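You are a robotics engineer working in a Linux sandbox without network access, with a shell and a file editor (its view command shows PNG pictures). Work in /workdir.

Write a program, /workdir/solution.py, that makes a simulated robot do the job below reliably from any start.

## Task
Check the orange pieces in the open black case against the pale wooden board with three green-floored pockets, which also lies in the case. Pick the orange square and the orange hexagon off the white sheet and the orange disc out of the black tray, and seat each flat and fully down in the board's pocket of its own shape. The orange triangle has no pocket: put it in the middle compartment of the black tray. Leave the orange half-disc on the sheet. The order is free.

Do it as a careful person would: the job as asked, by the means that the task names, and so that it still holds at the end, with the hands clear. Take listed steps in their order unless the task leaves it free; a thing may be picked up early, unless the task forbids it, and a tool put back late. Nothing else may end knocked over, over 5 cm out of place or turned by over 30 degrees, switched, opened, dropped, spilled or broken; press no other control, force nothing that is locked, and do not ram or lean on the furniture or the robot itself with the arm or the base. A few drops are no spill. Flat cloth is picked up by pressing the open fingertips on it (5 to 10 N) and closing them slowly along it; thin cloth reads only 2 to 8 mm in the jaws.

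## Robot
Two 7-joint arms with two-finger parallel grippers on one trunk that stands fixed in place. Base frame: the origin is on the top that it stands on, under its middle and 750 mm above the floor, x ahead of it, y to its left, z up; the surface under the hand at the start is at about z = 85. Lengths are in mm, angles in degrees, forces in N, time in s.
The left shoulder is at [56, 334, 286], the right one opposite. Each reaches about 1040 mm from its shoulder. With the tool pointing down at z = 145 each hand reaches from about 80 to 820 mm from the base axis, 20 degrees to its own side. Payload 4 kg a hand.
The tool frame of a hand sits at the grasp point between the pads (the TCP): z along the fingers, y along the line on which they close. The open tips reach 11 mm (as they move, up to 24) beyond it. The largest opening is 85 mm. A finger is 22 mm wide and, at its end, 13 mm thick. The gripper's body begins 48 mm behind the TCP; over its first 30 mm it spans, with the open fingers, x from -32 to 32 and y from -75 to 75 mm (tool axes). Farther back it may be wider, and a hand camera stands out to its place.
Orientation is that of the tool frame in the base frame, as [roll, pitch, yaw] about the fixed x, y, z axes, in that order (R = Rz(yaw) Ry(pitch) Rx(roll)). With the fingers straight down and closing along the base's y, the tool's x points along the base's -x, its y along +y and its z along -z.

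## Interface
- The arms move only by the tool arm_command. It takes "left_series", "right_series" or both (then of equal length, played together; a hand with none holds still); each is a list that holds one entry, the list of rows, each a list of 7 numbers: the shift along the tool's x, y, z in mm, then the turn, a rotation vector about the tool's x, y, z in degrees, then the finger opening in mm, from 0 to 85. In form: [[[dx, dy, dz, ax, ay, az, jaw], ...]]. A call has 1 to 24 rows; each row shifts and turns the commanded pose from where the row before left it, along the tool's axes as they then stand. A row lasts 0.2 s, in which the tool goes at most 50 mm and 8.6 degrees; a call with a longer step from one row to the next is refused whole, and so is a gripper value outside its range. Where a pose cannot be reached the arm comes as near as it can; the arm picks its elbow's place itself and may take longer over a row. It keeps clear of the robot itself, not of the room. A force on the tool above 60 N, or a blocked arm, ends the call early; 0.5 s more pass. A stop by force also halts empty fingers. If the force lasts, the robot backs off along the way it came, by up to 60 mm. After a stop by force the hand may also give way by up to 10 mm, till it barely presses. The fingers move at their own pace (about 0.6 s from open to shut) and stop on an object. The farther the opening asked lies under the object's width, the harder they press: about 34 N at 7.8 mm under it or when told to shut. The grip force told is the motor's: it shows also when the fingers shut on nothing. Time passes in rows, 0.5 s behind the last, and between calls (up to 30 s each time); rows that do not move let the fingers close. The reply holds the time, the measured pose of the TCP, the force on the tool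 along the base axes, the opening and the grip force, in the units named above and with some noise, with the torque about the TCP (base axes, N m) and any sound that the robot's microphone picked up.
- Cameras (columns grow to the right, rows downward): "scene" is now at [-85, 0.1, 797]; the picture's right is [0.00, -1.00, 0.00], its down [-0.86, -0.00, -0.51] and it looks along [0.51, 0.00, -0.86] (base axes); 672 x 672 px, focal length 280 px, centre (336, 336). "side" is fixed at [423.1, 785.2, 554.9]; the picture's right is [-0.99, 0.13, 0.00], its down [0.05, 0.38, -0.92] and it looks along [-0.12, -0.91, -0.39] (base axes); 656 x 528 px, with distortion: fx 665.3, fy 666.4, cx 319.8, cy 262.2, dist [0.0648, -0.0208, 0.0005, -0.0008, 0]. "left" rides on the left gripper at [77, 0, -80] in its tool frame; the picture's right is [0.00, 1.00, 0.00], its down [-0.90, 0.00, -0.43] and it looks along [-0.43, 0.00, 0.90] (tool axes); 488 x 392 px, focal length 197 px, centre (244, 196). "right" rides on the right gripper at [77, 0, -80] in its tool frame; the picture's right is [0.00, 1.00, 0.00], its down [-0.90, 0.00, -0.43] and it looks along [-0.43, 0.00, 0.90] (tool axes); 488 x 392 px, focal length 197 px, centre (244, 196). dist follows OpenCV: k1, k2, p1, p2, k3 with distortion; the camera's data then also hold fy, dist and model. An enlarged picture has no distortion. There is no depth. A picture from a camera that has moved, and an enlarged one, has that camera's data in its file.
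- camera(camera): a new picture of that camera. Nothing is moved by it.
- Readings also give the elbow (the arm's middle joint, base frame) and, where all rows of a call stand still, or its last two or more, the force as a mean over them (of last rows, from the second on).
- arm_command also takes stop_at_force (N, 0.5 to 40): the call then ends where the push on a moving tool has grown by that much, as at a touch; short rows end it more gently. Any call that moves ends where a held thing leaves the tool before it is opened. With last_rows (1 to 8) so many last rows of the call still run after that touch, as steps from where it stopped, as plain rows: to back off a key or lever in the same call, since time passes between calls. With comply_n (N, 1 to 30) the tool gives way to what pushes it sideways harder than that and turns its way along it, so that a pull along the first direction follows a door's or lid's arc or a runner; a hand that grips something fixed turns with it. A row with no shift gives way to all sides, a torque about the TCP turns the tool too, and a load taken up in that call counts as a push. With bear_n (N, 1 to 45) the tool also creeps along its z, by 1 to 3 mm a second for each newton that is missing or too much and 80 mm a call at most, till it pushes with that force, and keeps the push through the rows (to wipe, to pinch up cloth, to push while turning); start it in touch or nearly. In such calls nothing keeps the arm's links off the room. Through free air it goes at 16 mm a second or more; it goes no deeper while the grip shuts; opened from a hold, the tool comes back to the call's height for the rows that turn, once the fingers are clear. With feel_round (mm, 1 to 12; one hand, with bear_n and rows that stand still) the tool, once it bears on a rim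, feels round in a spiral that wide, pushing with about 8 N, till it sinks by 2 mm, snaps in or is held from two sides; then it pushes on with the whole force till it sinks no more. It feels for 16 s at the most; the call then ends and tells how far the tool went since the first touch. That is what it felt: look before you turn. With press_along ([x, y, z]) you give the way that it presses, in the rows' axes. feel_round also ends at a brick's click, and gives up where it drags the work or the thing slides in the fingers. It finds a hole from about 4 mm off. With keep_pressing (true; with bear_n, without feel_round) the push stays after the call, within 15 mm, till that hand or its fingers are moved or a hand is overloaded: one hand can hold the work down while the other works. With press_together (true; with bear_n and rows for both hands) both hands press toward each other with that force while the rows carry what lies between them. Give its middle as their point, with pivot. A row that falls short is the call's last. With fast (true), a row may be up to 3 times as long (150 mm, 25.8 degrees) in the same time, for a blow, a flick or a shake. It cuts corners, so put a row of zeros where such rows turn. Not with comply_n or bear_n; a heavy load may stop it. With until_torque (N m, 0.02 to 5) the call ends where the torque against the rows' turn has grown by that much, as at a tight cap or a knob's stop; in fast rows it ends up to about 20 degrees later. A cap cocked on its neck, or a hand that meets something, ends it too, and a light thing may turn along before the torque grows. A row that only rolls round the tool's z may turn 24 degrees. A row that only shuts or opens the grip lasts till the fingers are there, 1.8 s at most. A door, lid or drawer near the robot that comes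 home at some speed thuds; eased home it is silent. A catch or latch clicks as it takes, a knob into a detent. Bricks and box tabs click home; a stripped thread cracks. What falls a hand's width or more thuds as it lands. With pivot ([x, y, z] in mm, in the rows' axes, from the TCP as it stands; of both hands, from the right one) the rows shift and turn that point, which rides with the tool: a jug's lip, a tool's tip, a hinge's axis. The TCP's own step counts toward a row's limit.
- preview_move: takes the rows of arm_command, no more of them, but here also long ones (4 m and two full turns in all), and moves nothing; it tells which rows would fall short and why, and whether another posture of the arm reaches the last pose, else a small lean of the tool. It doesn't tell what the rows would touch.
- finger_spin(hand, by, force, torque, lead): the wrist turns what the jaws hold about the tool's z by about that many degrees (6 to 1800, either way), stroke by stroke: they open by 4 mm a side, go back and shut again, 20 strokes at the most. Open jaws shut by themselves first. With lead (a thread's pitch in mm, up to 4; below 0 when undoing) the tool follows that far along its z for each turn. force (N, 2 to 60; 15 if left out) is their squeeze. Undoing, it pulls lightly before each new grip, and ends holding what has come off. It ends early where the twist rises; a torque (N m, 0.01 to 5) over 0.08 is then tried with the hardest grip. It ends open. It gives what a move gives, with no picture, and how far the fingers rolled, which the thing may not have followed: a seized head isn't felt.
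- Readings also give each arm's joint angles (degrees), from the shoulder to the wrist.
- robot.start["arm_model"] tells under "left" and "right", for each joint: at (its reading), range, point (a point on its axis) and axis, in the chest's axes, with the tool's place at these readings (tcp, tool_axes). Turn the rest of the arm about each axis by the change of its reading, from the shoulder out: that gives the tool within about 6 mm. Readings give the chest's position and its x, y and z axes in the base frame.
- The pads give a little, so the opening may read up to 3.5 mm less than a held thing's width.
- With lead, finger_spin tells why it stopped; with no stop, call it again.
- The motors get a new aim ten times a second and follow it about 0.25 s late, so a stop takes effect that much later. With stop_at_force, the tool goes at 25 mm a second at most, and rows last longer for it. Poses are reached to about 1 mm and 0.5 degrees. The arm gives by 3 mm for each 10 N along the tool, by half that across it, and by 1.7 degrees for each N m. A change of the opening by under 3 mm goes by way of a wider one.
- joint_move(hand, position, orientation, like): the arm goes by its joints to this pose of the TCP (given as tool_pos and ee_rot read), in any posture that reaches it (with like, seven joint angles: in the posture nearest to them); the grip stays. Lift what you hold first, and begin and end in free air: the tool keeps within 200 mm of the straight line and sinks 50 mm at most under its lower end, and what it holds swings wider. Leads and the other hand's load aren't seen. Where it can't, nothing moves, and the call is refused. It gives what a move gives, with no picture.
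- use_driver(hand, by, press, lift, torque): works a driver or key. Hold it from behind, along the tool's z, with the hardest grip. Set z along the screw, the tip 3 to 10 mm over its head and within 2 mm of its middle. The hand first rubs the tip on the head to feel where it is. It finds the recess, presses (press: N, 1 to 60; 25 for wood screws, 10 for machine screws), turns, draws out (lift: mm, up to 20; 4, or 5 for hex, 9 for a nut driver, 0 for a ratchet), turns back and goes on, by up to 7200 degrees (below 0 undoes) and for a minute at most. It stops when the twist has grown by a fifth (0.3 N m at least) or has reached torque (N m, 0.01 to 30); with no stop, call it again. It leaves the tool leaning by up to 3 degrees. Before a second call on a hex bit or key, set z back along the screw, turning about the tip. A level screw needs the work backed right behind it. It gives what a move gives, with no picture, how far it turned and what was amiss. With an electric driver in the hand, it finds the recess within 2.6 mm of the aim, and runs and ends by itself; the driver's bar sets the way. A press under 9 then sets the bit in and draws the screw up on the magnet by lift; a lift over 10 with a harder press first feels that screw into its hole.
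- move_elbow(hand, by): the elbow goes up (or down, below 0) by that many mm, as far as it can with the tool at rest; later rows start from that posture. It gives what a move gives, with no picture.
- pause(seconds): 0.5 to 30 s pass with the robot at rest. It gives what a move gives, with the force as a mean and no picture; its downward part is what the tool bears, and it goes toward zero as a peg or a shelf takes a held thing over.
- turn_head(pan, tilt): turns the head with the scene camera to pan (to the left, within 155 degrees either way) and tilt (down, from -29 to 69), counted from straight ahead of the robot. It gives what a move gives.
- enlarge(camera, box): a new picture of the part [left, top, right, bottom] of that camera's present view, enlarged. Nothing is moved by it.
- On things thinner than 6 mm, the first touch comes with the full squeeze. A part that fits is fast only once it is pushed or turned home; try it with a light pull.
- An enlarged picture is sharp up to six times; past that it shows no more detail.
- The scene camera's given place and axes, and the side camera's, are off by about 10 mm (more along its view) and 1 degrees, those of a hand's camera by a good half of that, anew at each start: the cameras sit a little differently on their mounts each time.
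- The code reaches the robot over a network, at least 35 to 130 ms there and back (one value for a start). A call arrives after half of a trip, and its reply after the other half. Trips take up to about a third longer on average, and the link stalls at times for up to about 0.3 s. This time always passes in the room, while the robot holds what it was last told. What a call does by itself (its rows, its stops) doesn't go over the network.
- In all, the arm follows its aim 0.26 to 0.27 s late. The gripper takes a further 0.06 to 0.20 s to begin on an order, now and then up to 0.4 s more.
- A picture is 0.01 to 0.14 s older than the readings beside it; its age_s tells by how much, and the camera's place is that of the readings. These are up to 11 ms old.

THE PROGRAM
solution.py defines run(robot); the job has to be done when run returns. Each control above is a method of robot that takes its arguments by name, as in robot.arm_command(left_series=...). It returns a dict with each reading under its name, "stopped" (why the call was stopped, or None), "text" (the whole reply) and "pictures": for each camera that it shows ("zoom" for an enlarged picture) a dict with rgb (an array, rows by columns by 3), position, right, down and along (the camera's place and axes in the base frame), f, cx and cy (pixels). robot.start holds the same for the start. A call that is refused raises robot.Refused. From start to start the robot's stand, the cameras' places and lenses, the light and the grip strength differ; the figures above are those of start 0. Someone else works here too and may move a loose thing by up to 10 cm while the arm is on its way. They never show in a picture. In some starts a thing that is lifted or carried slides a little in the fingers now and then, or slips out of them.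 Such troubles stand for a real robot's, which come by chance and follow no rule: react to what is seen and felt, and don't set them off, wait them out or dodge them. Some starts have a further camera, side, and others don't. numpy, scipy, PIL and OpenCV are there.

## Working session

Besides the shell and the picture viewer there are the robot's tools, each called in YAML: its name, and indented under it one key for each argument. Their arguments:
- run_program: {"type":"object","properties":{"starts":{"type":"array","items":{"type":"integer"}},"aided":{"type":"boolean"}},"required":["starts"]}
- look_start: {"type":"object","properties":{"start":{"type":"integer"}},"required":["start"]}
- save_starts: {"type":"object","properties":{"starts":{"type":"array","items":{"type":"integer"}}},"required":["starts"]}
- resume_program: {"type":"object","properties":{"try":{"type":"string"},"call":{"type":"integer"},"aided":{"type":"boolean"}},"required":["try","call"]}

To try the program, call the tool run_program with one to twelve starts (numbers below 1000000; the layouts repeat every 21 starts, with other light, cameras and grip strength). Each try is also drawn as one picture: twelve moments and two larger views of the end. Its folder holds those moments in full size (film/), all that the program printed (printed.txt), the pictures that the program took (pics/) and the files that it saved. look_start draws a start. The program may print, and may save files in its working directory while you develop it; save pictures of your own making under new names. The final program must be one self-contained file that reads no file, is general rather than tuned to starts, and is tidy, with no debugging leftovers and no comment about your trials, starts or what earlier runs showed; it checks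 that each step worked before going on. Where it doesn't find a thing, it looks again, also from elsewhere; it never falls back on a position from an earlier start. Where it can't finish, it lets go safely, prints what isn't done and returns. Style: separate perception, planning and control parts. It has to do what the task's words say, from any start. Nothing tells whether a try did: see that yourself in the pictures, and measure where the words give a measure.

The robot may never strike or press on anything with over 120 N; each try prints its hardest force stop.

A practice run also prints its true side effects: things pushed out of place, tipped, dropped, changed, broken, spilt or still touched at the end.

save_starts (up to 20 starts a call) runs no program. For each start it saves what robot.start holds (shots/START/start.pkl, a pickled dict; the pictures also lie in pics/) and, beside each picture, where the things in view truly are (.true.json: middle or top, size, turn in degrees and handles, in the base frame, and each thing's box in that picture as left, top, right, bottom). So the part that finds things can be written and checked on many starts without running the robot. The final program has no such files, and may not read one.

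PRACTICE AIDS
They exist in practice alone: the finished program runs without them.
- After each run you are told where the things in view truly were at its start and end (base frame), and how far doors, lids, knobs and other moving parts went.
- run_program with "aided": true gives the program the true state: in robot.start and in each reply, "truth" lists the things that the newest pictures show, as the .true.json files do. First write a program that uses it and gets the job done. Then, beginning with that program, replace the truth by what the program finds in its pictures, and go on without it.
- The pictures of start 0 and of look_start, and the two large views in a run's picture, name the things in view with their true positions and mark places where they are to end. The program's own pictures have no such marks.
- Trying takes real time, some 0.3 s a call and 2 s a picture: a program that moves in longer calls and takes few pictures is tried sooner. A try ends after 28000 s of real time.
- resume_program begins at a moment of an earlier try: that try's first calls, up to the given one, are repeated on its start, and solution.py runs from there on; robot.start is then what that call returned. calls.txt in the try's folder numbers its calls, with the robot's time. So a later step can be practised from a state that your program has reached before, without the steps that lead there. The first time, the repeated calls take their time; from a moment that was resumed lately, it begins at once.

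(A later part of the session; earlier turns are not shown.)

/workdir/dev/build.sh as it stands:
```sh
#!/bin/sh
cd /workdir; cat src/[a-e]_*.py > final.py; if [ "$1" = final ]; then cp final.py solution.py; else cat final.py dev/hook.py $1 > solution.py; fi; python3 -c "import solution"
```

```bash
cd /workdir; cat src/c_planning.py
```

```text
# ==================================================================================================
# Planning
# ==================================================================================================

class Trouble(Exception):
    """A step did not work out; the job looks again and decides anew."""


@dataclass(frozen=True)
class Aim:
    """A pose of the tool. `heading` is where its camera side faces; with a positive `lean` the
    wrist leans to that side. The fingers close along a level line."""
    at: np.ndarray
    heading: float
    lean: float = 0.0

    @classmethod
    def of(cls, pose):
        heading = np.degrees(np.arctan2(pose.axes[0, 1], -pose.axes[1, 1]))
        return cls(pose.at, 280 + wrap(heading - 280), -np.degrees(np.arcsin(pose.axes[2, 0])))

    @property
    def pose(self):
        axes = rotation(UP * self.heading) @ np.diag([1, -1, -1]) @ rotation((0, -self.lean, 0))
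        return Pose(self.at, axes)

    def shifted(self, by):
        return replace(self, at=self.at + by)

    def at_height(self, z):
        return replace(self, at=np.array([*self.at[:2], z]))

    def towards(self, other, share):
        return Aim(self.at + (other.at - self.at) * share,
                   self.heading + (other.heading - self.heading) * share,
                   self.lean + (other.lean - self.lean) * share)

    def steps_to(self, other, shift, turn):
        """Even steps to the other aim, none longer than `shift` or turning more than `turn`."""
        count = max(np.linalg.norm(other.at - self.at) / shift,
                    np.hypot(other.heading - self.heading, other.lean - self.lean) / turn)
        return [self.towards(other, share) for share in np.linspace(0, 1, int(count) + 2)[1:]]


PAD_HALF_WIDTH, FINGER_THICKNESS = 11.0, 13.5
TIP_COUNT = 30


def tip_reach(gap):
    """How far the fingertips reach beyond the TCP."""
    return float(np.interp(gap, [0, 32.5, 41.2, 48.4, 55, 70.5, 85.5],
                           [23.9, 23.3, 22.3, 21.2, 19.85, 16.25, 10.7]))


def tip_depth(gap, lean):
    """How far the lowest corner of the fingertips lies below the TCP."""
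    lean = np.radians(lean)
    return tip_reach(gap) * np.cos(lean) + PAD_HALF_WIDTH * abs(np.sin(lean))


def finger_points(gap):
    """Points on the fingers, in the tool's frame; the first TIP_COUNT lie on their ends."""
    sections = [(0, (0, 0.5, 1)), (9, (0, 1)), (19, (0, 1)), (29, (0, 1.2)), (40, (0, 1, 2)),
                (52, (1, 2.4)), (75, (2.4,))]
    return np.array([(x, side * (gap / 2 + out * FINGER_THICKNESS), tip_reach(gap) - back)
                     for back, outs in sections for out in outs for side in (-1, 1)
                     for x in np.linspace(-PAD_HALF_WIDTH, PAD_HALF_WIDTH, 5)])


# The hand above the fingers, with its cameras, as balls (x, y, z, radius) in the tool's frame.
HAND_BALLS = np.array([*((0, 0, z, 46) for z in range(-95, -290, -35)), (0, -35, -75, 30),
                       (0, 35, -75, 30), (85, 0, -88, 24), (-50, 0, -100, 26), (62, -20, -165, 32),
                       (62, 20, -165, 32)], float)


class Arm:
    """An arm's kinematics, and its links as balls."""
    SHOULDER, ELBOW, WRIST = 1, 3, 5

    def __init__(self, start, hand):
        model = start["arm_model"][hand]
        chest = Pose(start["chest position"], np.transpose(start["chest axes"]))
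        self.zero = np.array(model["at"])
        self.range = np.array(model["range"])
        self.points = chest.place(model["point"])
        axes = np.array(model["axis"]) @ chest.axes.T
        self.axes = axes / np.linalg.norm(axes, axis=1, keepdims=True)
        self.tool = chest @ Pose(model["tcp"], np.transpose(model["tool_axes"]))

    def frames(self, joints):
        """The tool's pose, and a point and the axis of each joint."""
        turned, shift, points, axes = np.eye(3), np.zeros(3), [], []
        for point, axis, angle in zip(self.points, self.axes, joints - self.zero):
            points.append(turned @ point + shift)
            axes.append(turned @ axis)
            turned = turned @ rotation(axis * angle)
            shift = points[-1] - turned @ point
        return Pose(shift, turned) @ self.tool, np.array(points), np.array(axes)

    def _swivel(self, points):
        """How far the elbow is swung from straight up to the left, and which way it swings on."""
        line = points[self.WRIST] - points[self.SHOULDER]
        line /= np.linalg.norm(line)
        left = np.cross(UP, line)
        left /= np.linalg.norm(left)
        elbow = points[self.ELBOW] - points[self.SHOULDER]
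        swing = np.cross(elbow, line)
        return np.degrees(np.arctan2(elbow @ left, elbow @ np.cross(line, left))), swing / (swing @ swing)

    def swivel(self, joints):
        return self._swivel(self.frames(joints)[1])[0]

    def solve(self, joints, target, swivel=None, rounds=2):
        """The nearest joint angles that reach a nearby pose, if given with this swing of the elbow."""
        for _ in range(rounds):
            tool, points, axes = self.frames(joints)
            jacobian = np.r_[np.cross(axes, tool.at - points).T / 300, axes.T]
            error = np.r_[(target.at - tool.at) / 300, cv2.Rodrigues(target.axes @ tool.axes.T)[0][:, 0]]
            if swivel is not None:
                angle, swing = self._swivel(points)
                row = np.cross(axes, points[self.ELBOW] - points) @ swing * (np.arange(7) < self.ELBOW)
                jacobian, error = np.r_[jacobian, [row]], np.r_[error, np.radians(swivel - angle)]
            damped = jacobian @ jacobian.T + 1e-5 * np.eye(len(error))
            joints = joints + np.clip(np.degrees(jacobian.T @ np.linalg.solve(damped, error)), -25, 25)
        return joints

    def follow(self, joints, aims, swivel=None):
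        """The postures that the arm takes as the tool passes through the aims."""
        postures = []
        for aim in aims:
            joints = self.solve(joints, aim.pose, swivel)
            postures.append(joints)
        return postures

    def leeway(self, postures):
        """The least angle left to a joint's limit."""
        return float(min(np.min(postures - self.range[:, 0]), np.min(self.range[:, 1] - postures)))

    def balls(self, postures):
        """The centres of the balls in each posture, and their radii."""
        shares, centres = np.linspace(0, 1, 9)[:, None], []
        for joints in postures:
            tool, points, _ = self.frames(joints)
            shoulder, elbow, wrist = points[[self.SHOULDER, self.ELBOW, self.WRIST]]
            centres.append(np.r_[(shoulder + elbow)[None] / 2, elbow + shares * (wrist - elbow),
                                 tool.place(HAND_BALLS[:, :3])])
        return np.array(centres), np.r_[60, 68, 60, 52, 48, 48, 48, 50, 55, 62, HAND_BALLS[:, 3]]


@dataclass
class Scene:
    """Where things were last seen."""
    sheet: Pose
    board: Pose = None
    tray: Pose = None
    pieces: dict = field(default_factory=dict)

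    def solids(self, without=None):
        """Everything that the robot must keep clear of."""
        solids = [part.carried_by(self.sheet) for part in TALL_PARTS + LOW_PARTS]
        solids.append(Prism(self.sheet, SHEET, -SHEET_HEIGHT, 0))
        solids.append(Prism(self.sheet, CASE_INSIDE, -90, -SHEET_HEIGHT))
        solids.append(Prism(self.sheet, Outline.rectangle(3000, 3000), -200, -80))
        if self.board:
            solids.append(Prism(self.board, BOARD, -BOARD_HEIGHT, 0))
        if self.tray:
            solids += [Prism(self.tray, wall, -TRAY_HEIGHT, 0) for wall in TRAY_WALLS]
        else:
            solids.append(Prism(self.sheet, BEHIND_SHEET, -3, TRAY_HEIGHT))
        return solids + [Prism(pose, kind.outline, -THICKNESS, 0)
                         for kind, pose in self.pieces.items() if kind != without]

    def surface(self, points, margin=0.0):
        """The height of the deck, the sheet, the board's top or the tray's floor under each point."""
        heights = np.full(np.shape(points)[:-1], self.sheet.at[2] - SHEET_HEIGHT)
        for pose, outline, depth in (self.sheet, SHEET, 0), (self.tray, TRAY, TRAY_DEPTH), (self.board, BOARD, 0):
            if pose:
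                heights = np.where(outline.distance(pose.local(points)) < margin, pose.at[2] - depth, heights)
        return heights

    def overhang(self, kind, pose):
        """How far a piece reaches beyond the pocket or compartment that it belongs in."""
        frame, outline = (self.board, POCKETS[kind]) if kind.pocket else (self.tray, COMPARTMENTS[1])
        return float(outline.distance(frame.local(pose.place(kind.outline.ring()))).max())

    def in_place(self, kind):
        """Whether a piece was last seen where it belongs, and right down."""
        pose = self.pieces.get(kind)
        if pose is None:
            return False
        if not kind.pocket:
            return self.overhang(kind, pose) < 1.5 and pose.at[2] < self.tray.at[2] - 8
        height = pose.at[2] - THICKNESS - (self.board.at[2] - POCKET_DEPTH)
        return self.overhang(kind, pose) < 0.7 and pose.tilt < 3 and height < 1.3

    def goal(self, kind):
        if kind.pocket:
            return Spot(self.board @ Pose((0, kind.pocket_y, 0)), kind.period)
        return Spot(self.tray @ Pose(-UP * TRAY_DEPTH))


@dataclass
class Spot:
    """Where a piece is to be brought down. With a period, its turn has to match the pose's."""
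    pose: Pose
    period: float = 0.0


def clearance(solids, points, radii=0.0, enough=60.0):
    """The least distance, up to `enough`, between the solids and one or more sets of points or balls."""
    points = points.reshape(-1, *points.shape[-2:])
    middles = points.mean(axis=1)
    extent = np.max(np.linalg.norm(points - middles[:, None], axis=2) + radii)
    for solid in solids:
        close = solid.distance(middles) - extent < enough
        if close.any():
            enough = min(enough, float(np.min(solid.distance(points[close]) - radii)))
    return enough


def nearby(solids, point, reach):
    return [solid for solid in solids if solid.distance(point) < reach]


@dataclass
class Load:
    """A piece in the hand: its pose in the tool's frame."""
    kind: Kind
    pose: Pose

    def points(self):
        corners = self.kind.outline.corners
        corners = np.r_[corners, (corners + np.roll(corners, 1, axis=0)) / 2][::1 + len(corners) // 12]
        return self.pose.place(np.c_[corners, np.full(len(corners), -THICKNESS)])


@dataclass
class Grasp:
    """A way to take a piece. The fingers come down `offset` beside its middle, with `spare` room."""
    kind: Kind
    piece: Pose
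    heading: float
    lean: float
    offset: float = 0.0
    spare: float = 10.0

    def __post_init__(self):
        corners = self.piece.place(self.kind.outline.ring())
        along = (corners - self.piece.at) @ direction(self.heading - 90)
        self.width, self.middle = float(np.ptp(along)), (along.max() + along.min()) / 2
        self.opening = self.width + self.spare
        sides = along < along.min() + 1.5, along > along.max() - 1.5
        self.top = min(corners[side, 2].mean() for side in sides)

    def moved_to(self, piece):
        turn = wrap(piece.yaw - self.piece.yaw, self.kind.period) if self.kind.period else 0.0
        return replace(self, piece=piece, heading=self.heading + turn)

    def aim(self, level):
        """The tool's aim at which the shut fingertips reach down to this level."""
        lean = np.radians(self.lean)
        # Leaning pads hold with their low corner, so the piece's middle goes near that corner.
        inset = min(PAD_HALF_WIDTH, 1.5 / max(abs(np.tan(lean)), 1e-6))
        hold = np.sign(lean) * (PAD_HALF_WIDTH - inset) * np.cos(lean) - tip_reach(self.width) * np.sin(lean)
        at = self.piece.at + direction(self.heading - 90) * (self.middle + self.offset) - direction(self.heading) * hold
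        return Aim(np.array([*at[:2], level + tip_depth(self.width, self.lean)]), self.heading, self.lean)


TIP_LIFT, RELEASE = 0.8, 8.0
LEANS = (0, -10, 10, -15, 15, -20, 20, -25)
SWIVEL = 80.0
HEADINGS = (160.0, 375.0)
ARM_MARGIN, TIP_MARGIN, JOINT_MARGIN = 15.0, 3.0, 6.0
EASY_POSTURE = np.array([-30.0, 70.0, -95.0, 110.0, 70.0, 85.0, 95.0])


class Planner:
    """Chooses grasps and routes that keep the whole arm clear of the scene."""

    def __init__(self, arm, scene):
        self.arm = arm
        self.scene = scene

    def hub(self, aim):
        """The aim moved over the bare deck beside the sheet, where the arm has room to turn."""
        return replace(aim, at=self.scene.sheet.place((-20, 160, 60)))

    def posture(self, aim):
        """The joint angles for an aim with the elbow swung out, or None if it is out of reach."""
        start = Aim.of(self.arm.frames(EASY_POSTURE)[0])
        joints = self.arm.follow(EASY_POSTURE, start.steps_to(aim, 90, 30) + [aim], SWIVEL)[-1]
        reached = np.linalg.norm(self.arm.frames(joints)[0].at - aim.at) < 1
        return joints if reached and self.arm.leeway(joints) > JOINT_MARGIN + 3 else None

    def arm_room(self, postures, solids):
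        return clearance(solids, *self.arm.balls(postures))

    def aim_room(self, aim, solids):
        joints = self.posture(aim)
        return -np.inf if joints is None else self.arm_room([joints], solids)

    @staticmethod
    def tip_points(gap, load):
        return np.r_[finger_points(gap), load.points()] if load else finger_points(gap)

    def hover(self, aim, gap, load=None, room=TIP_MARGIN + 3, without=None):
        """The lowest aim straight above this one at which fingers and load are clear of all."""
        solids = nearby(self.scene.solids(without), aim.at, 130)
        points = aim.pose.place(self.tip_points(gap, load))
        rise = next((z for z in range(0, 120, 2) if clearance(solids, points + UP * z) >= room), 120)
        return aim.shifted(UP * rise)

    def viewpoints(self, point, views):
        """Aims with room from which the hand camera sees the point. A view is a heading, a lean
        and the point's place in the tool's frame."""
        solids = self.scene.solids()
        for heading, lean, in_tool in views:
            aim = Aim(point - Aim(np.zeros(3), heading, lean).pose.place(in_tool), heading, lean)
            if self.aim_room(aim, solids) > 2 * ARM_MARGIN:
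                yield aim

    # ---- routes

    def route(self, joints, goal, gap, load=None):
        """The stops of a clear way to the goal. Before each leg the elbow is swung back out."""
        start = Aim.of(self.arm.frames(joints)[0])
        halfway, low = start.towards(goal, 0.5), min(start.at[2], goal.at[2])
        out_first, out_last = self._outwards(start), self._outwards(goal)
        detours = [[], [out_last], [out_first], [out_first, out_last], [self.hub(halfway)],
                   [self.hub(start), self.hub(goal)], [out_first, self.hub(halfway), out_last]]
        needed = min(ARM_MARGIN, self.arm_room([joints], self.scene.solids()) - 1)
        best = (-np.inf, None)
        for detour in detours:
            stops = self._steps(start, [aim.at_height(low) for aim in detour] + [goal], 240, 60)
            stops = [self.hover(aim, gap, load) for aim in stops[:-1]] + [goal]
            room, posture = np.inf, joints
            for stop in stops:
                if room > best[0]:
                    leg_room, _, posture = self.leg(self.elbow_out(posture), stop, gap, load)
                    room = min(room, leg_room)
            if room >= needed:
                return stops
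            best = max(best, (room, stops), key=lambda option: option[0])
        if best[0] < min(needed, ARM_MARGIN / 2):
            raise Trouble("no clear way for the arm")
        return best[1]

    def _outwards(self, aim):
        """The aim moved so that the wrist draws away from the ring light."""
        away = (aim.pose.place(-300 * UP) - self.scene.sheet.at) * [1, 1, 0]
        return aim.shifted(70 * away / np.linalg.norm(away))

    def leg(self, joints, goal, gap, load):
        """The best of a straight, a low and a high way: the arm's room, the corners, the end posture."""
        start = Aim.of(self.arm.frames(joints)[0])
        solids, points = self.scene.solids(), self.tip_points(gap, load)
        ends = clearance(solids, np.array([aim.pose.place(points) for aim in (start, goal)]))
        families = [[[goal]]] + [
            ([start.at_height(z), goal.at_height(z), goal] for z in np.arange(level, level + 80, 4))
            for level in sorted((start.at[2], goal.at[2]))]
        best = (-np.inf, None, joints)
        for family in families:
            corners = next((corners for corners in family if self._tip_room(start, corners, points, solids)
                            >= min(TIP_MARGIN, ends - 0.5)), None)
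            if corners and best[0] < ARM_MARGIN + 10:
                postures = np.array(self.arm.follow(joints, self._steps(start, corners, 20, 7)))
                if self.arm.leeway(postures) >= min(JOINT_MARGIN, self.arm.leeway(joints) - 1):
                    option = (self.arm_room(postures, solids), corners, postures[-1])
                    best = option if option[0] > best[0] + 1 else best
        return best

    @staticmethod
    def _steps(start, corners, shift, turn):
        return [step for a, b in zip([start, *corners], corners) for step in a.steps_to(b, shift, turn)]

    def _tip_room(self, start, corners, points, solids):
        swept = np.array([aim.pose.place(points) for aim in self._steps(start, corners, 10, 8)])
        return clearance(solids, swept, enough=TIP_MARGIN)

    def elbow_out(self, joints):
        """The posture with the elbow back at its usual swing, if that is worth doing and safe."""
        tool, swivel, postures = self.arm.frames(joints)[0], self.arm.swivel(joints), [joints]
        if abs(swivel - SWIVEL) < 8:
            return joints
        for angle in np.linspace(swivel, SWIVEL, 7)[1:]:
            postures.append(self.arm.solve(postures[-1], tool, angle))
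        solids = self.scene.solids()
        needed = min(ARM_MARGIN, self.arm_room([joints], solids) - 1)
        safe = self.arm_room(postures, solids) >= needed and self.arm.leeway(np.array(postures)) > 3
        return postures[-1] if safe else joints

    def elbow_change(self, joints):
        """By how much the elbow rises as it swings back out."""
        before, after = (self.arm.frames(q)[1][Arm.ELBOW, 2] for q in (joints, self.elbow_out(joints)))
        return float(after - before)

    def unfolding(self, joints):
        """Postures to pass through, joint by joint, from any start to the working posture."""
        high = self.posture(Aim(self.scene.sheet.place((-10, 190, 180)), 230, -12))
        if high is None:
            raise Trouble("the case is out of the arm's reach")

        def upright(turn):
            return np.array([turn, 0, turn, 100, 0, 80, high[6]])

        ways = [[high], [upright(joints[0]), high], [upright(joints[0]), upright(high[0]), high]]
        solids, rooms = self.scene.solids(), []
        for way in ways:
            passed = np.vstack([np.linspace(a, b, 16) for a, b in zip([joints, *way], way)])
            strayed = np.ptp([self.arm.frames(q)[0].at for q in passed], axis=0).max()
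            rooms.append(min(self.arm_room(passed, solids), 45) - max(strayed - 280, 0))
        if max(rooms) < min(ARM_MARGIN, self.arm_room([joints], solids) - 5):
            raise Trouble("no clear way to the working posture")
        return ways[int(np.argmax(rooms))]

    def parking(self, arm, joints):
        """The corners of a way that takes the idle right hand away from the case."""
        start = Aim.of(arm.frames(joints)[0])
        aside = min(start.at[1], self.scene.sheet.at[1] - 380)
        at = np.array([min(start.at[0], 500), aside, max(start.at[2], 380)])
        before, after = (np.arctan2(*(point - arm.points[0])[1::-1]) for point in (start.at, at))
        goal = Aim(at, start.heading + np.degrees(after - before), start.lean)
        solids = self.scene.solids()

        def crowding(way):
            centres, radii = arm.balls(arm.follow(joints, self._steps(start, way, 15, 7)))
            rooms = np.min([(solid.distance(centres) - radii).min(axis=1) for solid in solids], axis=0)
            return np.exp(-rooms / 10).sum()

        escapes = [np.array(step) * 35 for step in itertools.product((0, 1, -1), (0, -1), (0, 1))]
        return min(([start.shifted(step), goal.shifted(step * [1, 0, 0])] for step in escapes), key=crowding)

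    # ---- grasps and places

    def _standing_above(self, level, point, without):
        """The solids near a point that reach higher than the level."""
        return [solid for solid in nearby(self.scene.solids(without), point + UP * 25, 90)
                if solid.pose.place(solid.outline.ring(solid.high))[:, 2].max() > level + 0.5]

    @staticmethod
    def _finger_room(aim, gap, solids):
        """How far the fingers stay from the solids as they come down to the aim."""
        points = aim.pose.place(finger_points(gap))
        return clearance(solids, np.r_[points, points + UP * 14], enough=10.0)

    def _crowding(self, aim, above, solids):
        """A cost that grows as the arm comes near things or its limits, at an aim and above it."""
        joints = self.posture(aim)
        if joints is None:
            return np.inf
        room = self.arm_room([joints, self.arm.solve(joints, above.pose)], solids)
        if room < ARM_MARGIN / 2:
            return np.inf
        return max(30 - room, 0) / 2 + 4 * max(ARM_MARGIN - room, 0) + max(20 - self.arm.leeway(joints), 0)

    def floor(self, grasp):
        """The level to which the fingertips can come down beside the piece, but not below it."""
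        level = grasp.top - THICKNESS
        tips = np.array([finger_points(gap)[:TIP_COUNT] for gap in (grasp.width, grasp.opening)])
        tips = grasp.aim(level).pose.place(tips.reshape(-1, 3))
        return level + max(0.0, float(np.max(self.scene.surface(tips, 1.5) - tips[:, 2])))

    def _headings(self, kind, piece):
        """The headings at which the fingers close on two opposite sides or corners of a piece."""
        if piece.tilt > 18:
            first, turn = np.degrees(np.arctan2(piece.axes[1, 2], piece.axes[0, 2])), 180
        elif kind.period:
            first, turn = piece.yaw + 90, np.gcd(kind.period, 180)
        else:
            first, turn = self.scene.tray.yaw, 15
        return [h for h in np.arange(first - 720, first + 720, turn) if HEADINGS[0] <= h <= HEADINGS[1]]

    def _grasps(self, kind, piece):
        """Ways to take a piece, each with a cost for how little room and hold the fingers have."""
        options, standing = [], {}
        for heading, lean in itertools.product(self._headings(kind, piece), LEANS):
            rated = []
            for spare, offset in [(10, 0), (7, 0), *itertools.product((7, 10), (-2, 2)), (6, -1), (6, 1)]:
                grasp = Grasp(kind, piece, heading, lean, offset, spare)
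                floor = self.floor(grasp)
                if round(floor) not in standing:
                    standing[round(floor)] = self._standing_above(round(floor) + 1, piece.at, kind)
                room = self._finger_room(grasp.aim(floor), grasp.opening, standing[round(floor)])
                room, hold = min(room, spare / 2 - abs(offset) + 1), grasp.top - floor
                rated.append((6 * max(6 - room, 0) + 60 * max(0.5 - room, 0)
                              + (12 + abs(lean) / 2) * max(4.5 - hold, 0) + 200 * max(0.6 - hold, 0), grasp))
                if room >= 6 or room < -8:
                    break
            cost, grasp = min(rated, key=lambda option: option[0])
            slant = abs(piece.axes[:, 2] @ direction(heading - 90))
            options.append((cost + 100 * slant + abs(lean) + abs(heading - 260) / 20, grasp))
        return sorted(options, key=lambda option: option[0])

    def choose_grasp(self, kind, failed):
        """The best grasp, preferably one with which the piece can go straight to its place."""
        piece, solids, best = self.scene.pieces[kind], self.scene.solids(kind), (300.0, None)
        for cost, grasp in self._grasps(kind, piece):
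            if cost >= best[0]:
                break
            aim = grasp.aim(self.floor(grasp) + TIP_LIFT)
            cost += sum(25 if abs(grasp.lean - earlier.lean) < 1 else 10 for earlier in failed
                        if abs(grasp.heading - earlier.heading) < 10)
            cost += self._crowding(aim, self.hover(aim, grasp.opening, room=10), solids)
            if cost < best[0]:
                load = Load(kind, aim.pose.inverse() @ piece)
                cost += min(self.placement(load, self.scene.goal(kind), aim.heading, grasp.width)[0], 90)
                best = min(best, (cost, grasp), key=lambda option: option[0])
        if best[1] is None:
            raise Trouble(f"no room to take the {kind.name}")
        return best[1]

    @staticmethod
    def place_aim(load, spot, heading):
        """The aim near this heading that brings the load down on the spot, as level as can be."""
        normal = load.pose.axes[:, 2]
        lean = float(np.clip(np.degrees(np.arctan2(-normal[0], -normal[2])), -28, 28))
        if spot.period:
            held = Aim(np.zeros(3), heading, lean).pose @ load.pose
            heading += wrap(spot.pose.yaw - held.yaw, spot.period)
        tool = Aim(np.zeros(3), heading, lean).pose
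        middle = tool.place(load.pose.place(-UP * THICKNESS))
        return Aim(spot.pose.at - [*middle[:2], tool.place(load.points())[:, 2].min()], heading, lean)

    def placement(self, load, spot, heading, gap):
        """The best aim for bringing the load down on the spot, coming with this heading, and its cost."""
        solids, best = self.scene.solids(load.kind), (np.inf, None)
        standing = self._standing_above(spot.pose.at[2] + 1.5, spot.pose.at, load.kind)
        for option in np.arange(spot.pose.yaw - 360, 720, spot.period or 30):
            aim = self.place_aim(load, spot, option)
            if HEADINGS[0] <= aim.heading <= HEADINGS[1]:
                room = self._finger_room(aim, gap + RELEASE, standing)
                cost = 4 * max(8 - room, 0) + 40 * max(1 - room, 0) + abs(aim.heading - heading) / 15
                if cost < best[0]:
                    cost += self._crowding(aim, self.hover(aim, gap, load, 10, load.kind), solids)
                    best = min(best, (cost, aim), key=lambda option: option[0])
        return best

    def free_spots(self, kind):
        """Spots on the sheet or the bare deck beside it for setting a piece down, the roomiest first."""
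        points = self.scene.sheet.place([(x, y, 0) for x in (-80, -40, 0, 40) for y in (-40, 0, 40, 80, 165)])
        points[:, 2] = self.scene.surface(points)
        rooms = [clearance(self._standing_above(point[2] + 3, point, kind), point[None]) for point in points]
        return [Spot(Pose(points[i])) for i in np.argsort(rooms)[::-1] if rooms[i] > 35]
```

```bash
cd /workdir; cat src/d_control.py src/e_job.py
```

```text
# ==================================================================================================
# Control
# ==================================================================================================

OPEN = 85.0
MAX_ROWS = 24
TOUCH_FORCE, GUARD_FORCE = 3.0, 10.0


class Hand:
    """Moves one arm and keeps its latest readings."""

    def __init__(self, robot, name):
        self.robot = robot
        self.name = name
        self.reading = robot.start
        self.jaw = OPEN

    @property
    def pose(self):
        axes = Rotation.from_euler("xyz", self.reading[f"{self.name}_ee_rot"], degrees=True).as_matrix()
        return Pose(self.reading[f"{self.name}_tool_pos"], axes)

    @property
    def aim(self):
        return Aim.of(self.pose)

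    @property
    def joints(self):
        return np.array(self.reading[f"{self.name}_joint angles"])

    @property
    def gap(self):
        return self.reading[f"{self.name}_finger_gap"]

    @property
    def holding(self):
        return self.gap > self.jaw + 3

    def _call(self, control, **arguments):
        """Calls a control; gives the reason why it was stopped, if it was."""
        try:
            self.reading = getattr(self.robot, control)(**arguments)
        except self.robot.Refused as refusal:
            raise Trouble(f"{control} was refused: {refusal}") from refusal
        return self.reading["stopped"]

    def _play(self, poses, **options):
        """Takes the tool from where it is through the poses, one row each."""
        steps = [a.inverse() @ b for a, b in zip([self.pose, *poses], poses)]
        rows = [[*map(float, step.at), *map(float, rotation_vector(step.axes)), float(self.jaw)]
                for step in steps]
        for first in range(0, len(rows), MAX_ROWS):
            series = {f"{self.name}_series": [rows[first:first + MAX_ROWS]]}
            stopped = self._call("arm_command", **series, **options)
            if stopped:
                return stopped
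        return None

    def follow(self, corners, pace=25.0, **options):
        """Goes along straight lines from corner to corner, easing in and out of each."""
        aims = []
        for a, b in zip([self.aim, *corners], corners):
            count = len(a.steps_to(b, pace, 5.0))
            ramp = np.minimum(np.arange(count + 2), np.arange(count + 2)[::-1]).clip(max=1) + 1.0
            if np.linalg.norm(b.at - a.at) + abs(b.heading - a.heading) + abs(b.lean - a.lean) > 0.1:
                aims += [a.towards(b, share) for share in np.cumsum(ramp) / ramp.sum()]
        stopped = self._play([aim.pose for aim in aims + corners[-1:]], **options)
        if stopped:
            raise Trouble(f"the {self.name} arm was stopped: {stopped}")
        if np.linalg.norm(self.pose.at - corners[-1].at) > 8:
            raise Trouble(f"the {self.name} arm fell short of its aim")

    def shift(self, by, pace=4.0, **options):
        """Shifts the tool without turning it; gives the reason why it was stopped, if it was."""
        start, count = self.pose, int(np.linalg.norm(by) / pace) + 1
        return self._play([Pose(start.at + by * share, start.axes)
                           for share in np.linspace(0, 1, count + 1)[1:]], **options)

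    def miss(self, aim):
        """How far the fingertips would have to shift to be where the aim puts them."""
        tip = UP * tip_reach(self.gap)
        return aim.pose.place(tip) - self.pose.place(tip)

    def settle(self, aim, tolerance):
        """Comes down on an aim until the fingertips are within the tolerance of it sideways."""
        self.follow([aim], 6.0, stop_at_force=GUARD_FORCE)
        for _ in range(8):
            miss = self.miss(aim)
            if np.hypot(*miss[:2]) < tolerance:
                return
            self.shift(miss)

    def touch_down(self, depth):
        """Lowers the tool until it touches; gives whether it did within this depth."""
        return bool(self.shift(-UP * depth, 1.5, stop_at_force=TOUCH_FORCE))

    def grip(self, jaw):
        self.jaw = float(np.clip(jaw, 0, OPEN))
        self._play([self.pose])

    def raise_elbow(self, by):
        if self._call("move_elbow", hand=self.name, by=by):
            raise Trouble("the elbow was stopped")

    def take_posture(self, arm, goal):
        """Goes to a posture in stages, all joints turning evenly."""
        start = self.joints
        for joints in np.linspace(start, goal, int(np.abs(goal - start).max() / 45) + 2)[1:]:
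            tool = arm.frames(joints)[0]
            angles = Rotation.from_matrix(tool.axes).as_euler("xyz", degrees=True)
            stopped = self._call("joint_move", hand=self.name, position=tool.at.tolist(),
                                 orientation=angles.tolist(), like=joints.tolist())
            if stopped or np.abs(self.joints - joints).max() > 30:
                raise Trouble(f"the arm did not reach its posture: {stopped}")


# ==================================================================================================
# The job
# ==================================================================================================

# A view: the tool's heading and lean, and where in the tool's frame the thing looked at lies.
CALIBRATION_VIEWS = [(180, 0, (15, -50, 85)), (195, 16, (25, 0, 100)), (235, -12, (30, -45, 95)),
                     (270, 0, (35, -45, 100)), (270, -20, (35, 45, 105)), (300, -14, (30, -35, 90)),
                     (335, 0, (25, 35, 90))]
SURVEY_VIEWS = [(heading, lean, (25, 0, 130)) for lean in (-20, -10, 0)
                for heading in (270, 240, 300, 210, 330, 180)]
CLOSE_VIEWS = [(heading, lean, (25, aside, 85)) for lean in (-20, 0, -30, 15) for aside in (-40, 40)
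               for heading in (270, 225, 315, 180, 350)]
SQUEEZE = 8.0
ROUNDS, TRIES_PER_PIECE = 24, 7


class Job:
    """Looks, plans and moves until every piece is seen in its place."""

    def __init__(self, robot):
        self.robot = robot
        self.hand = Hand(robot, "left")
        self.arm = Arm(robot.start, "left")
        self.cameras = Cameras(robot, self.hand.pose)
        self.scene = self.planner = self.load = None
        self.tried = {kind: [] for kind in TO_MOVE}

    # ---- moving

    def swing_elbow_out(self):
        change = self.planner.elbow_change(self.hand.joints)
        if change:
            self.hand.raise_elbow(change)

    def travel(self, goal):
        hand = self.hand
        for stop in self.planner.route(hand.joints, goal, hand.gap, self.load):
            self.swing_elbow_out()
            room, corners, _ = self.planner.leg(hand.joints, stop, hand.gap, self.load)
            if not corners:
                raise Trouble("no clear way for the hand")
            hand.follow(corners)

    def rise(self, room):
        """Draws the hand straight up until fingers and load are this far from everything."""
        above = self.planner.hover(self.hand.aim, self.hand.gap, self.load, room)
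        if above.at[2] > self.hand.pose.at[2] + 1:
            self.hand.follow([above], 8.0)

    # ---- looking

    def picture(self, pose, outline, margin):
        return self.cameras.hand_picture(self.hand.pose, pose.place(outline.frame(margin)))

    def pictures_of(self, pose, outline, margin, views, count):
        """Pictures of a place from viewpoints well apart, each taken when it is asked for."""
        taken = []
        for aim in self.planner.viewpoints(pose.at, views):
            eye = (aim.pose @ self.cameras.in_tool).at
            if len(taken) < count and all(np.linalg.norm(eye - earlier) > 70 for earlier in taken):
                self.travel(aim)
                taken.append(eye)
                yield self.picture(pose, outline, margin)

    def find_case(self):
        for pan, tilt in (None, None), (0, 55), (30, 55), (-30, 55), (0, 35), (60, 50), (-60, 50):
            if pan is not None:
                self.robot.turn_head(pan=pan, tilt=tilt)
            picture = self.cameras.scene()
            ahead = picture.camera.at + picture.camera.axes[:, 2] * (DECK_Z - picture.camera.at[2]) / picture.camera.axes[2, 2]
            board = find_board(picture, ahead, 400)
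            sheet = board and find_sheet(picture, board.at, 250)
            if sheet:
                return Scene(sheet, board)
        raise Trouble("the case with its board and sheet was not found")

    def update_sheet(self, picture):
        rough = find_sheet(picture, self.scene.sheet.at, 40)
        if rough:
            sheet, support = fit_face([picture], SHEET_FACE, rough, 0.02, 0.01, (7, 4, 2))
            self.scene.sheet = sheet if support > 0.3 else self.scene.sheet
            note("sheet", sheet.at, sheet.yaw, support)

    def update_board(self, pictures):
        """Measures the board's pose, searching for it if it has been moved; gives whether it was seen."""
        board, support = fit_face(pictures, BOARD_FACE, self.scene.board, 0.02)
        if support < 0.3:
            rough = find_board(pictures[-1], self.scene.board.at, 130)
            if rough:
                rough.at[2] = self.scene.board.at[2]
                board, support = fit_face(pictures[-1:], BOARD_FACE, rough, 0.02)
        note("board", board.at, board.yaw, support)
        if support >= 0.3:
            self.scene.board = board
        return support >= 0.3

    def calibrate_camera(self):
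        for _ in range(3):
            shots = []
            for aim in self.planner.viewpoints(self.scene.board.at, CALIBRATION_VIEWS):
                self.travel(aim)
                shots.append(self.cameras.hand_shot(self.hand.pose, self.scene.board.place(BOARD.frame(15))))
            mount, board, supports = calibrate(shots, self.scene.board)
            note("cal", mount, board.at, board.yaw, np.array(supports))
            if sum(support > 0.6 for support in supports) >= max(3, len(shots) - 1):
                self.cameras.mount, self.scene.board = mount, board
                return
            self.scene.board = find_board(self.cameras.scene(), self.scene.sheet.at, 300) or self.scene.board
        raise Trouble("the hand camera's pictures of the board do not agree")

    def get_ready(self):
        self.scene = self.find_case()
        self.planner = Planner(self.arm, self.scene)
        for posture in self.planner.unfolding(self.hand.joints):
            self.hand.take_posture(self.arm, posture)
        self.update_sheet(self.picture(self.scene.sheet, SHEET, 50))
        right = Hand(self.robot, "right")
        right.follow(self.planner.parking(Arm(self.robot.start, "right"), right.joints), 15.0)
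        self.calibrate_camera()

    def survey(self):
        """Finds the board, the tray and the pieces anew."""
        scene = self.scene
        self.hand.grip(OPEN)
        pictures = list(self.pictures_of(scene.board, BOARD, 25, SURVEY_VIEWS, 2))
        if not self.update_board(pictures):
            scene.board = find_board(self.cameras.scene(), scene.sheet.at, 300) or scene.board
            raise Trouble("the board is not where it was")
        pictures += self.pictures_of(scene.sheet, SHEET, 25, SURVEY_VIEWS, 1)
        self.update_sheet(pictures[-1])
        behind = scene.tray or scene.sheet @ Pose([*BEHIND_SHEET.corners.mean(axis=0), TRAY_HEIGHT - SHEET_HEIGHT])
        for picture in self.pictures_of(behind, TRAY, 45, SURVEY_VIEWS, 3):
            pictures.append(picture)
            tray = find_tray(picture, behind, 60)
            if tray:
                scene.tray = tray
                note("tray", tray.at, tray.yaw)
                break
        else:
            raise Trouble("the tray was not found")
        scene.pieces, patches = find_pieces(pictures, scene.sheet.place(UP * THICKNESS), 290)
        self.look_for_missing(patches)
        for kind, pose in scene.pieces.items():
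            note(" ", kind.name, pose.at, pose.yaw, pose.tilt, kind in TO_MOVE and scene.in_place(kind))

    def missing(self):
        return [kind for kind in TO_MOVE if kind not in self.scene.pieces]

    def look_for_missing(self, patches):
        """Looks closely at unexplained orange patches, then over the rest of the case."""
        scene = self.scene
        self.inspect(patches)
        for x, y in (-100, 220), (100, 200), (-100, -90), (100, -80), (-250, 40):
            if self.missing():
                area = scene.sheet @ Pose((x, y, THICKNESS))
                for picture in self.pictures_of(area, SHEET, 60, SURVEY_VIEWS, 1):
                    self.inspect([middle for middle, _ in orange_patches(picture, area.at, 200)])

    def inspect(self, patches):
        scene, seen = self.scene, []
        for middle in patches:
            known = seen + [pose.at for pose in scene.pieces.values()]
            if self.missing() and all(level_distance(middle, other) > 18 for other in known):
                seen.append(middle)
                pictures = list(self.pictures_of(Pose(middle), SQUARE.outline, 25, CLOSE_VIEWS, 3))
                level = find_pieces(pictures, middle, 50)[0]
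                for kind in self.missing():
                    pose = level.get(kind) or (len(pictures) > 1 and find_leaning_piece(pictures, kind, middle))
                    if pose:
                        scene.pieces[kind] = pose
                        break

    def look_at(self, kind, pose, height, tilt):
        """A close look at a piece that should be at about this pose."""
        picture = self.picture(pose, kind.outline, 14)
        pose, support = fit_face([picture], PIECE_FACES[kind], pose, height, tilt, (5, 3, 2, 1))
        note("   look", kind.name, pose.at, pose.yaw, pose.tilt, support)
        if support < 0.55:
            raise Trouble(f"the {kind.name} is not where it was expected")
        return pose

    def look_at_load(self):
        load, tool = self.load, self.hand.pose
        if not self.hand.holding:
            raise Trouble(f"the {load.kind.name} is not in the hand")
        load.pose = tool.inverse() @ self.look_at(load.kind, tool @ load.pose, 1.0, 5.0)

    # ---- taking and putting

    def pick(self, kind):
        hand, planner = self.hand, self.planner
        grasp = planner.choose_grasp(kind, self.tried[kind])
        self.tried[kind].append(grasp)
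        note("GRASP", kind.name, grasp.heading, grasp.lean, grasp.offset, grasp.spare)
        self.travel(planner.hover(grasp.aim(planner.floor(grasp)), grasp.opening, room=10))
        self.swing_elbow_out()
        hand.grip(grasp.opening)
        grasp = grasp.moved_to(self.look_at(kind, grasp.piece, 0.2, 0.5))
        floor = planner.floor(grasp)
        hand.settle(grasp.aim(floor + 4), 0.8)
        if hand.touch_down(8):
            note("   floor", floor, hand.pose.at[2] - tip_depth(hand.gap, hand.aim.lean), hand.miss(grasp.aim(floor)))
            floor = hand.pose.at[2] - tip_depth(hand.gap, hand.aim.lean)
        if grasp.top - floor < 0.5:
            raise Trouble(f"the fingers did not get down beside the {kind.name}")
        level = floor + min(TIP_LIFT, (grasp.top - floor) / 5)
        hand.shift(UP * (grasp.aim(level).at[2] - hand.pose.at[2]))
        hand.grip(grasp.width - SQUEEZE)
        note("   gap", hand.gap, grasp.width, hand.reading["left_force"], hand.miss(grasp.aim(level)))
        if not hand.holding or hand.gap > grasp.width + 3:
            raise Trouble(f"the fingers did not get hold of the {kind.name}")
        held = hand.pose.inverse() @ self.scene.pieces.pop(kind)
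        held = hand.pose.inverse() @ grasp.piece
        held.at[1] = -grasp.middle
        self.load = Load(kind, held)
        self.rise(10)
        self.look_at_load()

    def bring_over(self, spot):
        """Carries the load to just above a spot; gives the aim for setting it down, or None."""
        hand, planner = self.hand, self.planner
        _, aim = planner.placement(self.load, spot, hand.aim.heading, hand.gap)
        if aim:
            self.travel(planner.hover(aim, hand.gap, self.load, 7))
            self.swing_elbow_out()
            self.look_at_load()
        return aim

    def let_go(self):
        """Opens the fingers a little and draws the hand up; gives where the load was."""
        kind, pose = self.load.kind, self.hand.pose @ self.load.pose
        self.hand.grip(self.hand.gap + RELEASE)
        self.load, self.scene.pieces[kind] = None, pose
        self.rise(12)
        return pose

    def put(self):
        """Lowers the load into its pocket or compartment, and lets go once it is seen to be over it."""
        hand, scene, kind = self.hand, self.scene, self.load.kind
        planned = None
        for _ in range(6):
            aim = planned and self.planner.place_aim(self.load, scene.goal(kind), planned.heading)
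            if not aim or np.linalg.norm(aim.at - planned.at) > 8 or abs(aim.lean - planned.lean) > 3:
                planned = self.bring_over(scene.goal(kind))
                if not planned:
                    break
                if kind.pocket and not self.update_board([self.picture(scene.board, BOARD, 0)]):
                    raise Trouble("the board is not where it was")
                continue
            if kind.pocket and (aim.pose @ self.load.pose).tilt > 9:
                break
            hand.settle(aim.shifted(UP * 3), 0.5 if kind.pocket else 1.5)
            touched = hand.touch_down(12)
            self.look_at_load()
            pose = hand.pose @ self.load.pose
            note("   down", touched, hand.miss(aim), scene.overhang(kind, pose))
            if touched and scene.overhang(kind, pose) < -0.25 and hand.miss(aim)[2] > -7:
                self.let_go()
                pose = pose.nudged([0, 0, -2.5 if kind.pocket else 0, 0, 0, 0])
                scene.pieces[kind] = self.look_at(kind, pose, 1.5, 3.0)
                if not scene.in_place(kind):
                    raise Trouble(f"the {kind.name} did not settle in its place")
                return
            self.rise(7)
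        raise Trouble(f"the {kind.name} cannot be put in its place as it is held")

    def set_down(self):
        """Lays the load on a free spot or, failing that, on whatever is under it."""
        try:
            self.rise(7)
            for spot in self.planner.free_spots(self.load.kind):
                _, aim = self.planner.placement(self.load, spot, self.hand.aim.heading, self.hand.gap)
                if aim:
                    self.travel(self.planner.hover(aim, self.hand.gap, self.load, 7))
                    break
        except Trouble as trouble:
            print(f"While setting down: {trouble}.")
        if self.hand.holding:
            self.hand.touch_down(120)
        self.let_go()

    def recover(self):
        """Leaves the hand empty and clear of everything."""
        try:
            if self.load and self.hand.holding:
                self.set_down()
            elif self.hand.holding:
                self.hand.grip(self.hand.gap + RELEASE)
            self.load = None
            self.rise(15)
        except Trouble as trouble:
            print(f"While getting clear: {trouble}.")

    # ---- the whole

    def sort_pieces(self):
        """Works in rounds, each from a new survey. Gives the pieces not in place at the last one."""
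        undone = list(TO_MOVE)
        for _ in range(ROUNDS):
            try:
                self.survey()
                undone = [kind for kind in TO_MOVE if not self.scene.in_place(kind)]
                feasible = [kind for kind in undone
                            if kind in self.scene.pieces and len(self.tried[kind]) < TRIES_PER_PIECE]
                if not feasible:
                    break
                for kind in sorted(feasible, key=lambda kind: len(self.tried[kind]) // 2):
                    self.pick(kind)
                    self.put()
            except Trouble as trouble:
                print(f"Looking again: {trouble}.")
                self.recover()
        return undone


def note(*items):
    with np.printoptions(precision=1, suppress=True, linewidth=200):
        print(*(round(item, 2) if isinstance(item, float) else item for item in items))


def run(robot):
    job = Job(robot)
    try:
        job.get_ready()
    except Trouble as trouble:
        print(f"Not done: no piece was moved, as {trouble}.")
        return
    undone = job.sort_pieces()
    if undone:
        print("Not done:", ", ".join(kind.name for kind in undone), "not in place.")
    else:
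        print("Done: all four pieces are in place.")
```

```bash
cd /workdir; dev/build.sh; tail -3 solution.py
```

```text
    except Exception: traceback.print_exc(file=sys.stdout)
    print('cpu', round(_time.process_time() - t), 'time', rec.last['time'], 'calls', len(rec.log), 'pics', len(rec.pics))
    pickle.dump(dict(log=rec.log, pics=rec.pics, start=dict(robot.start)), open('out.pkl', 'wb'))
```

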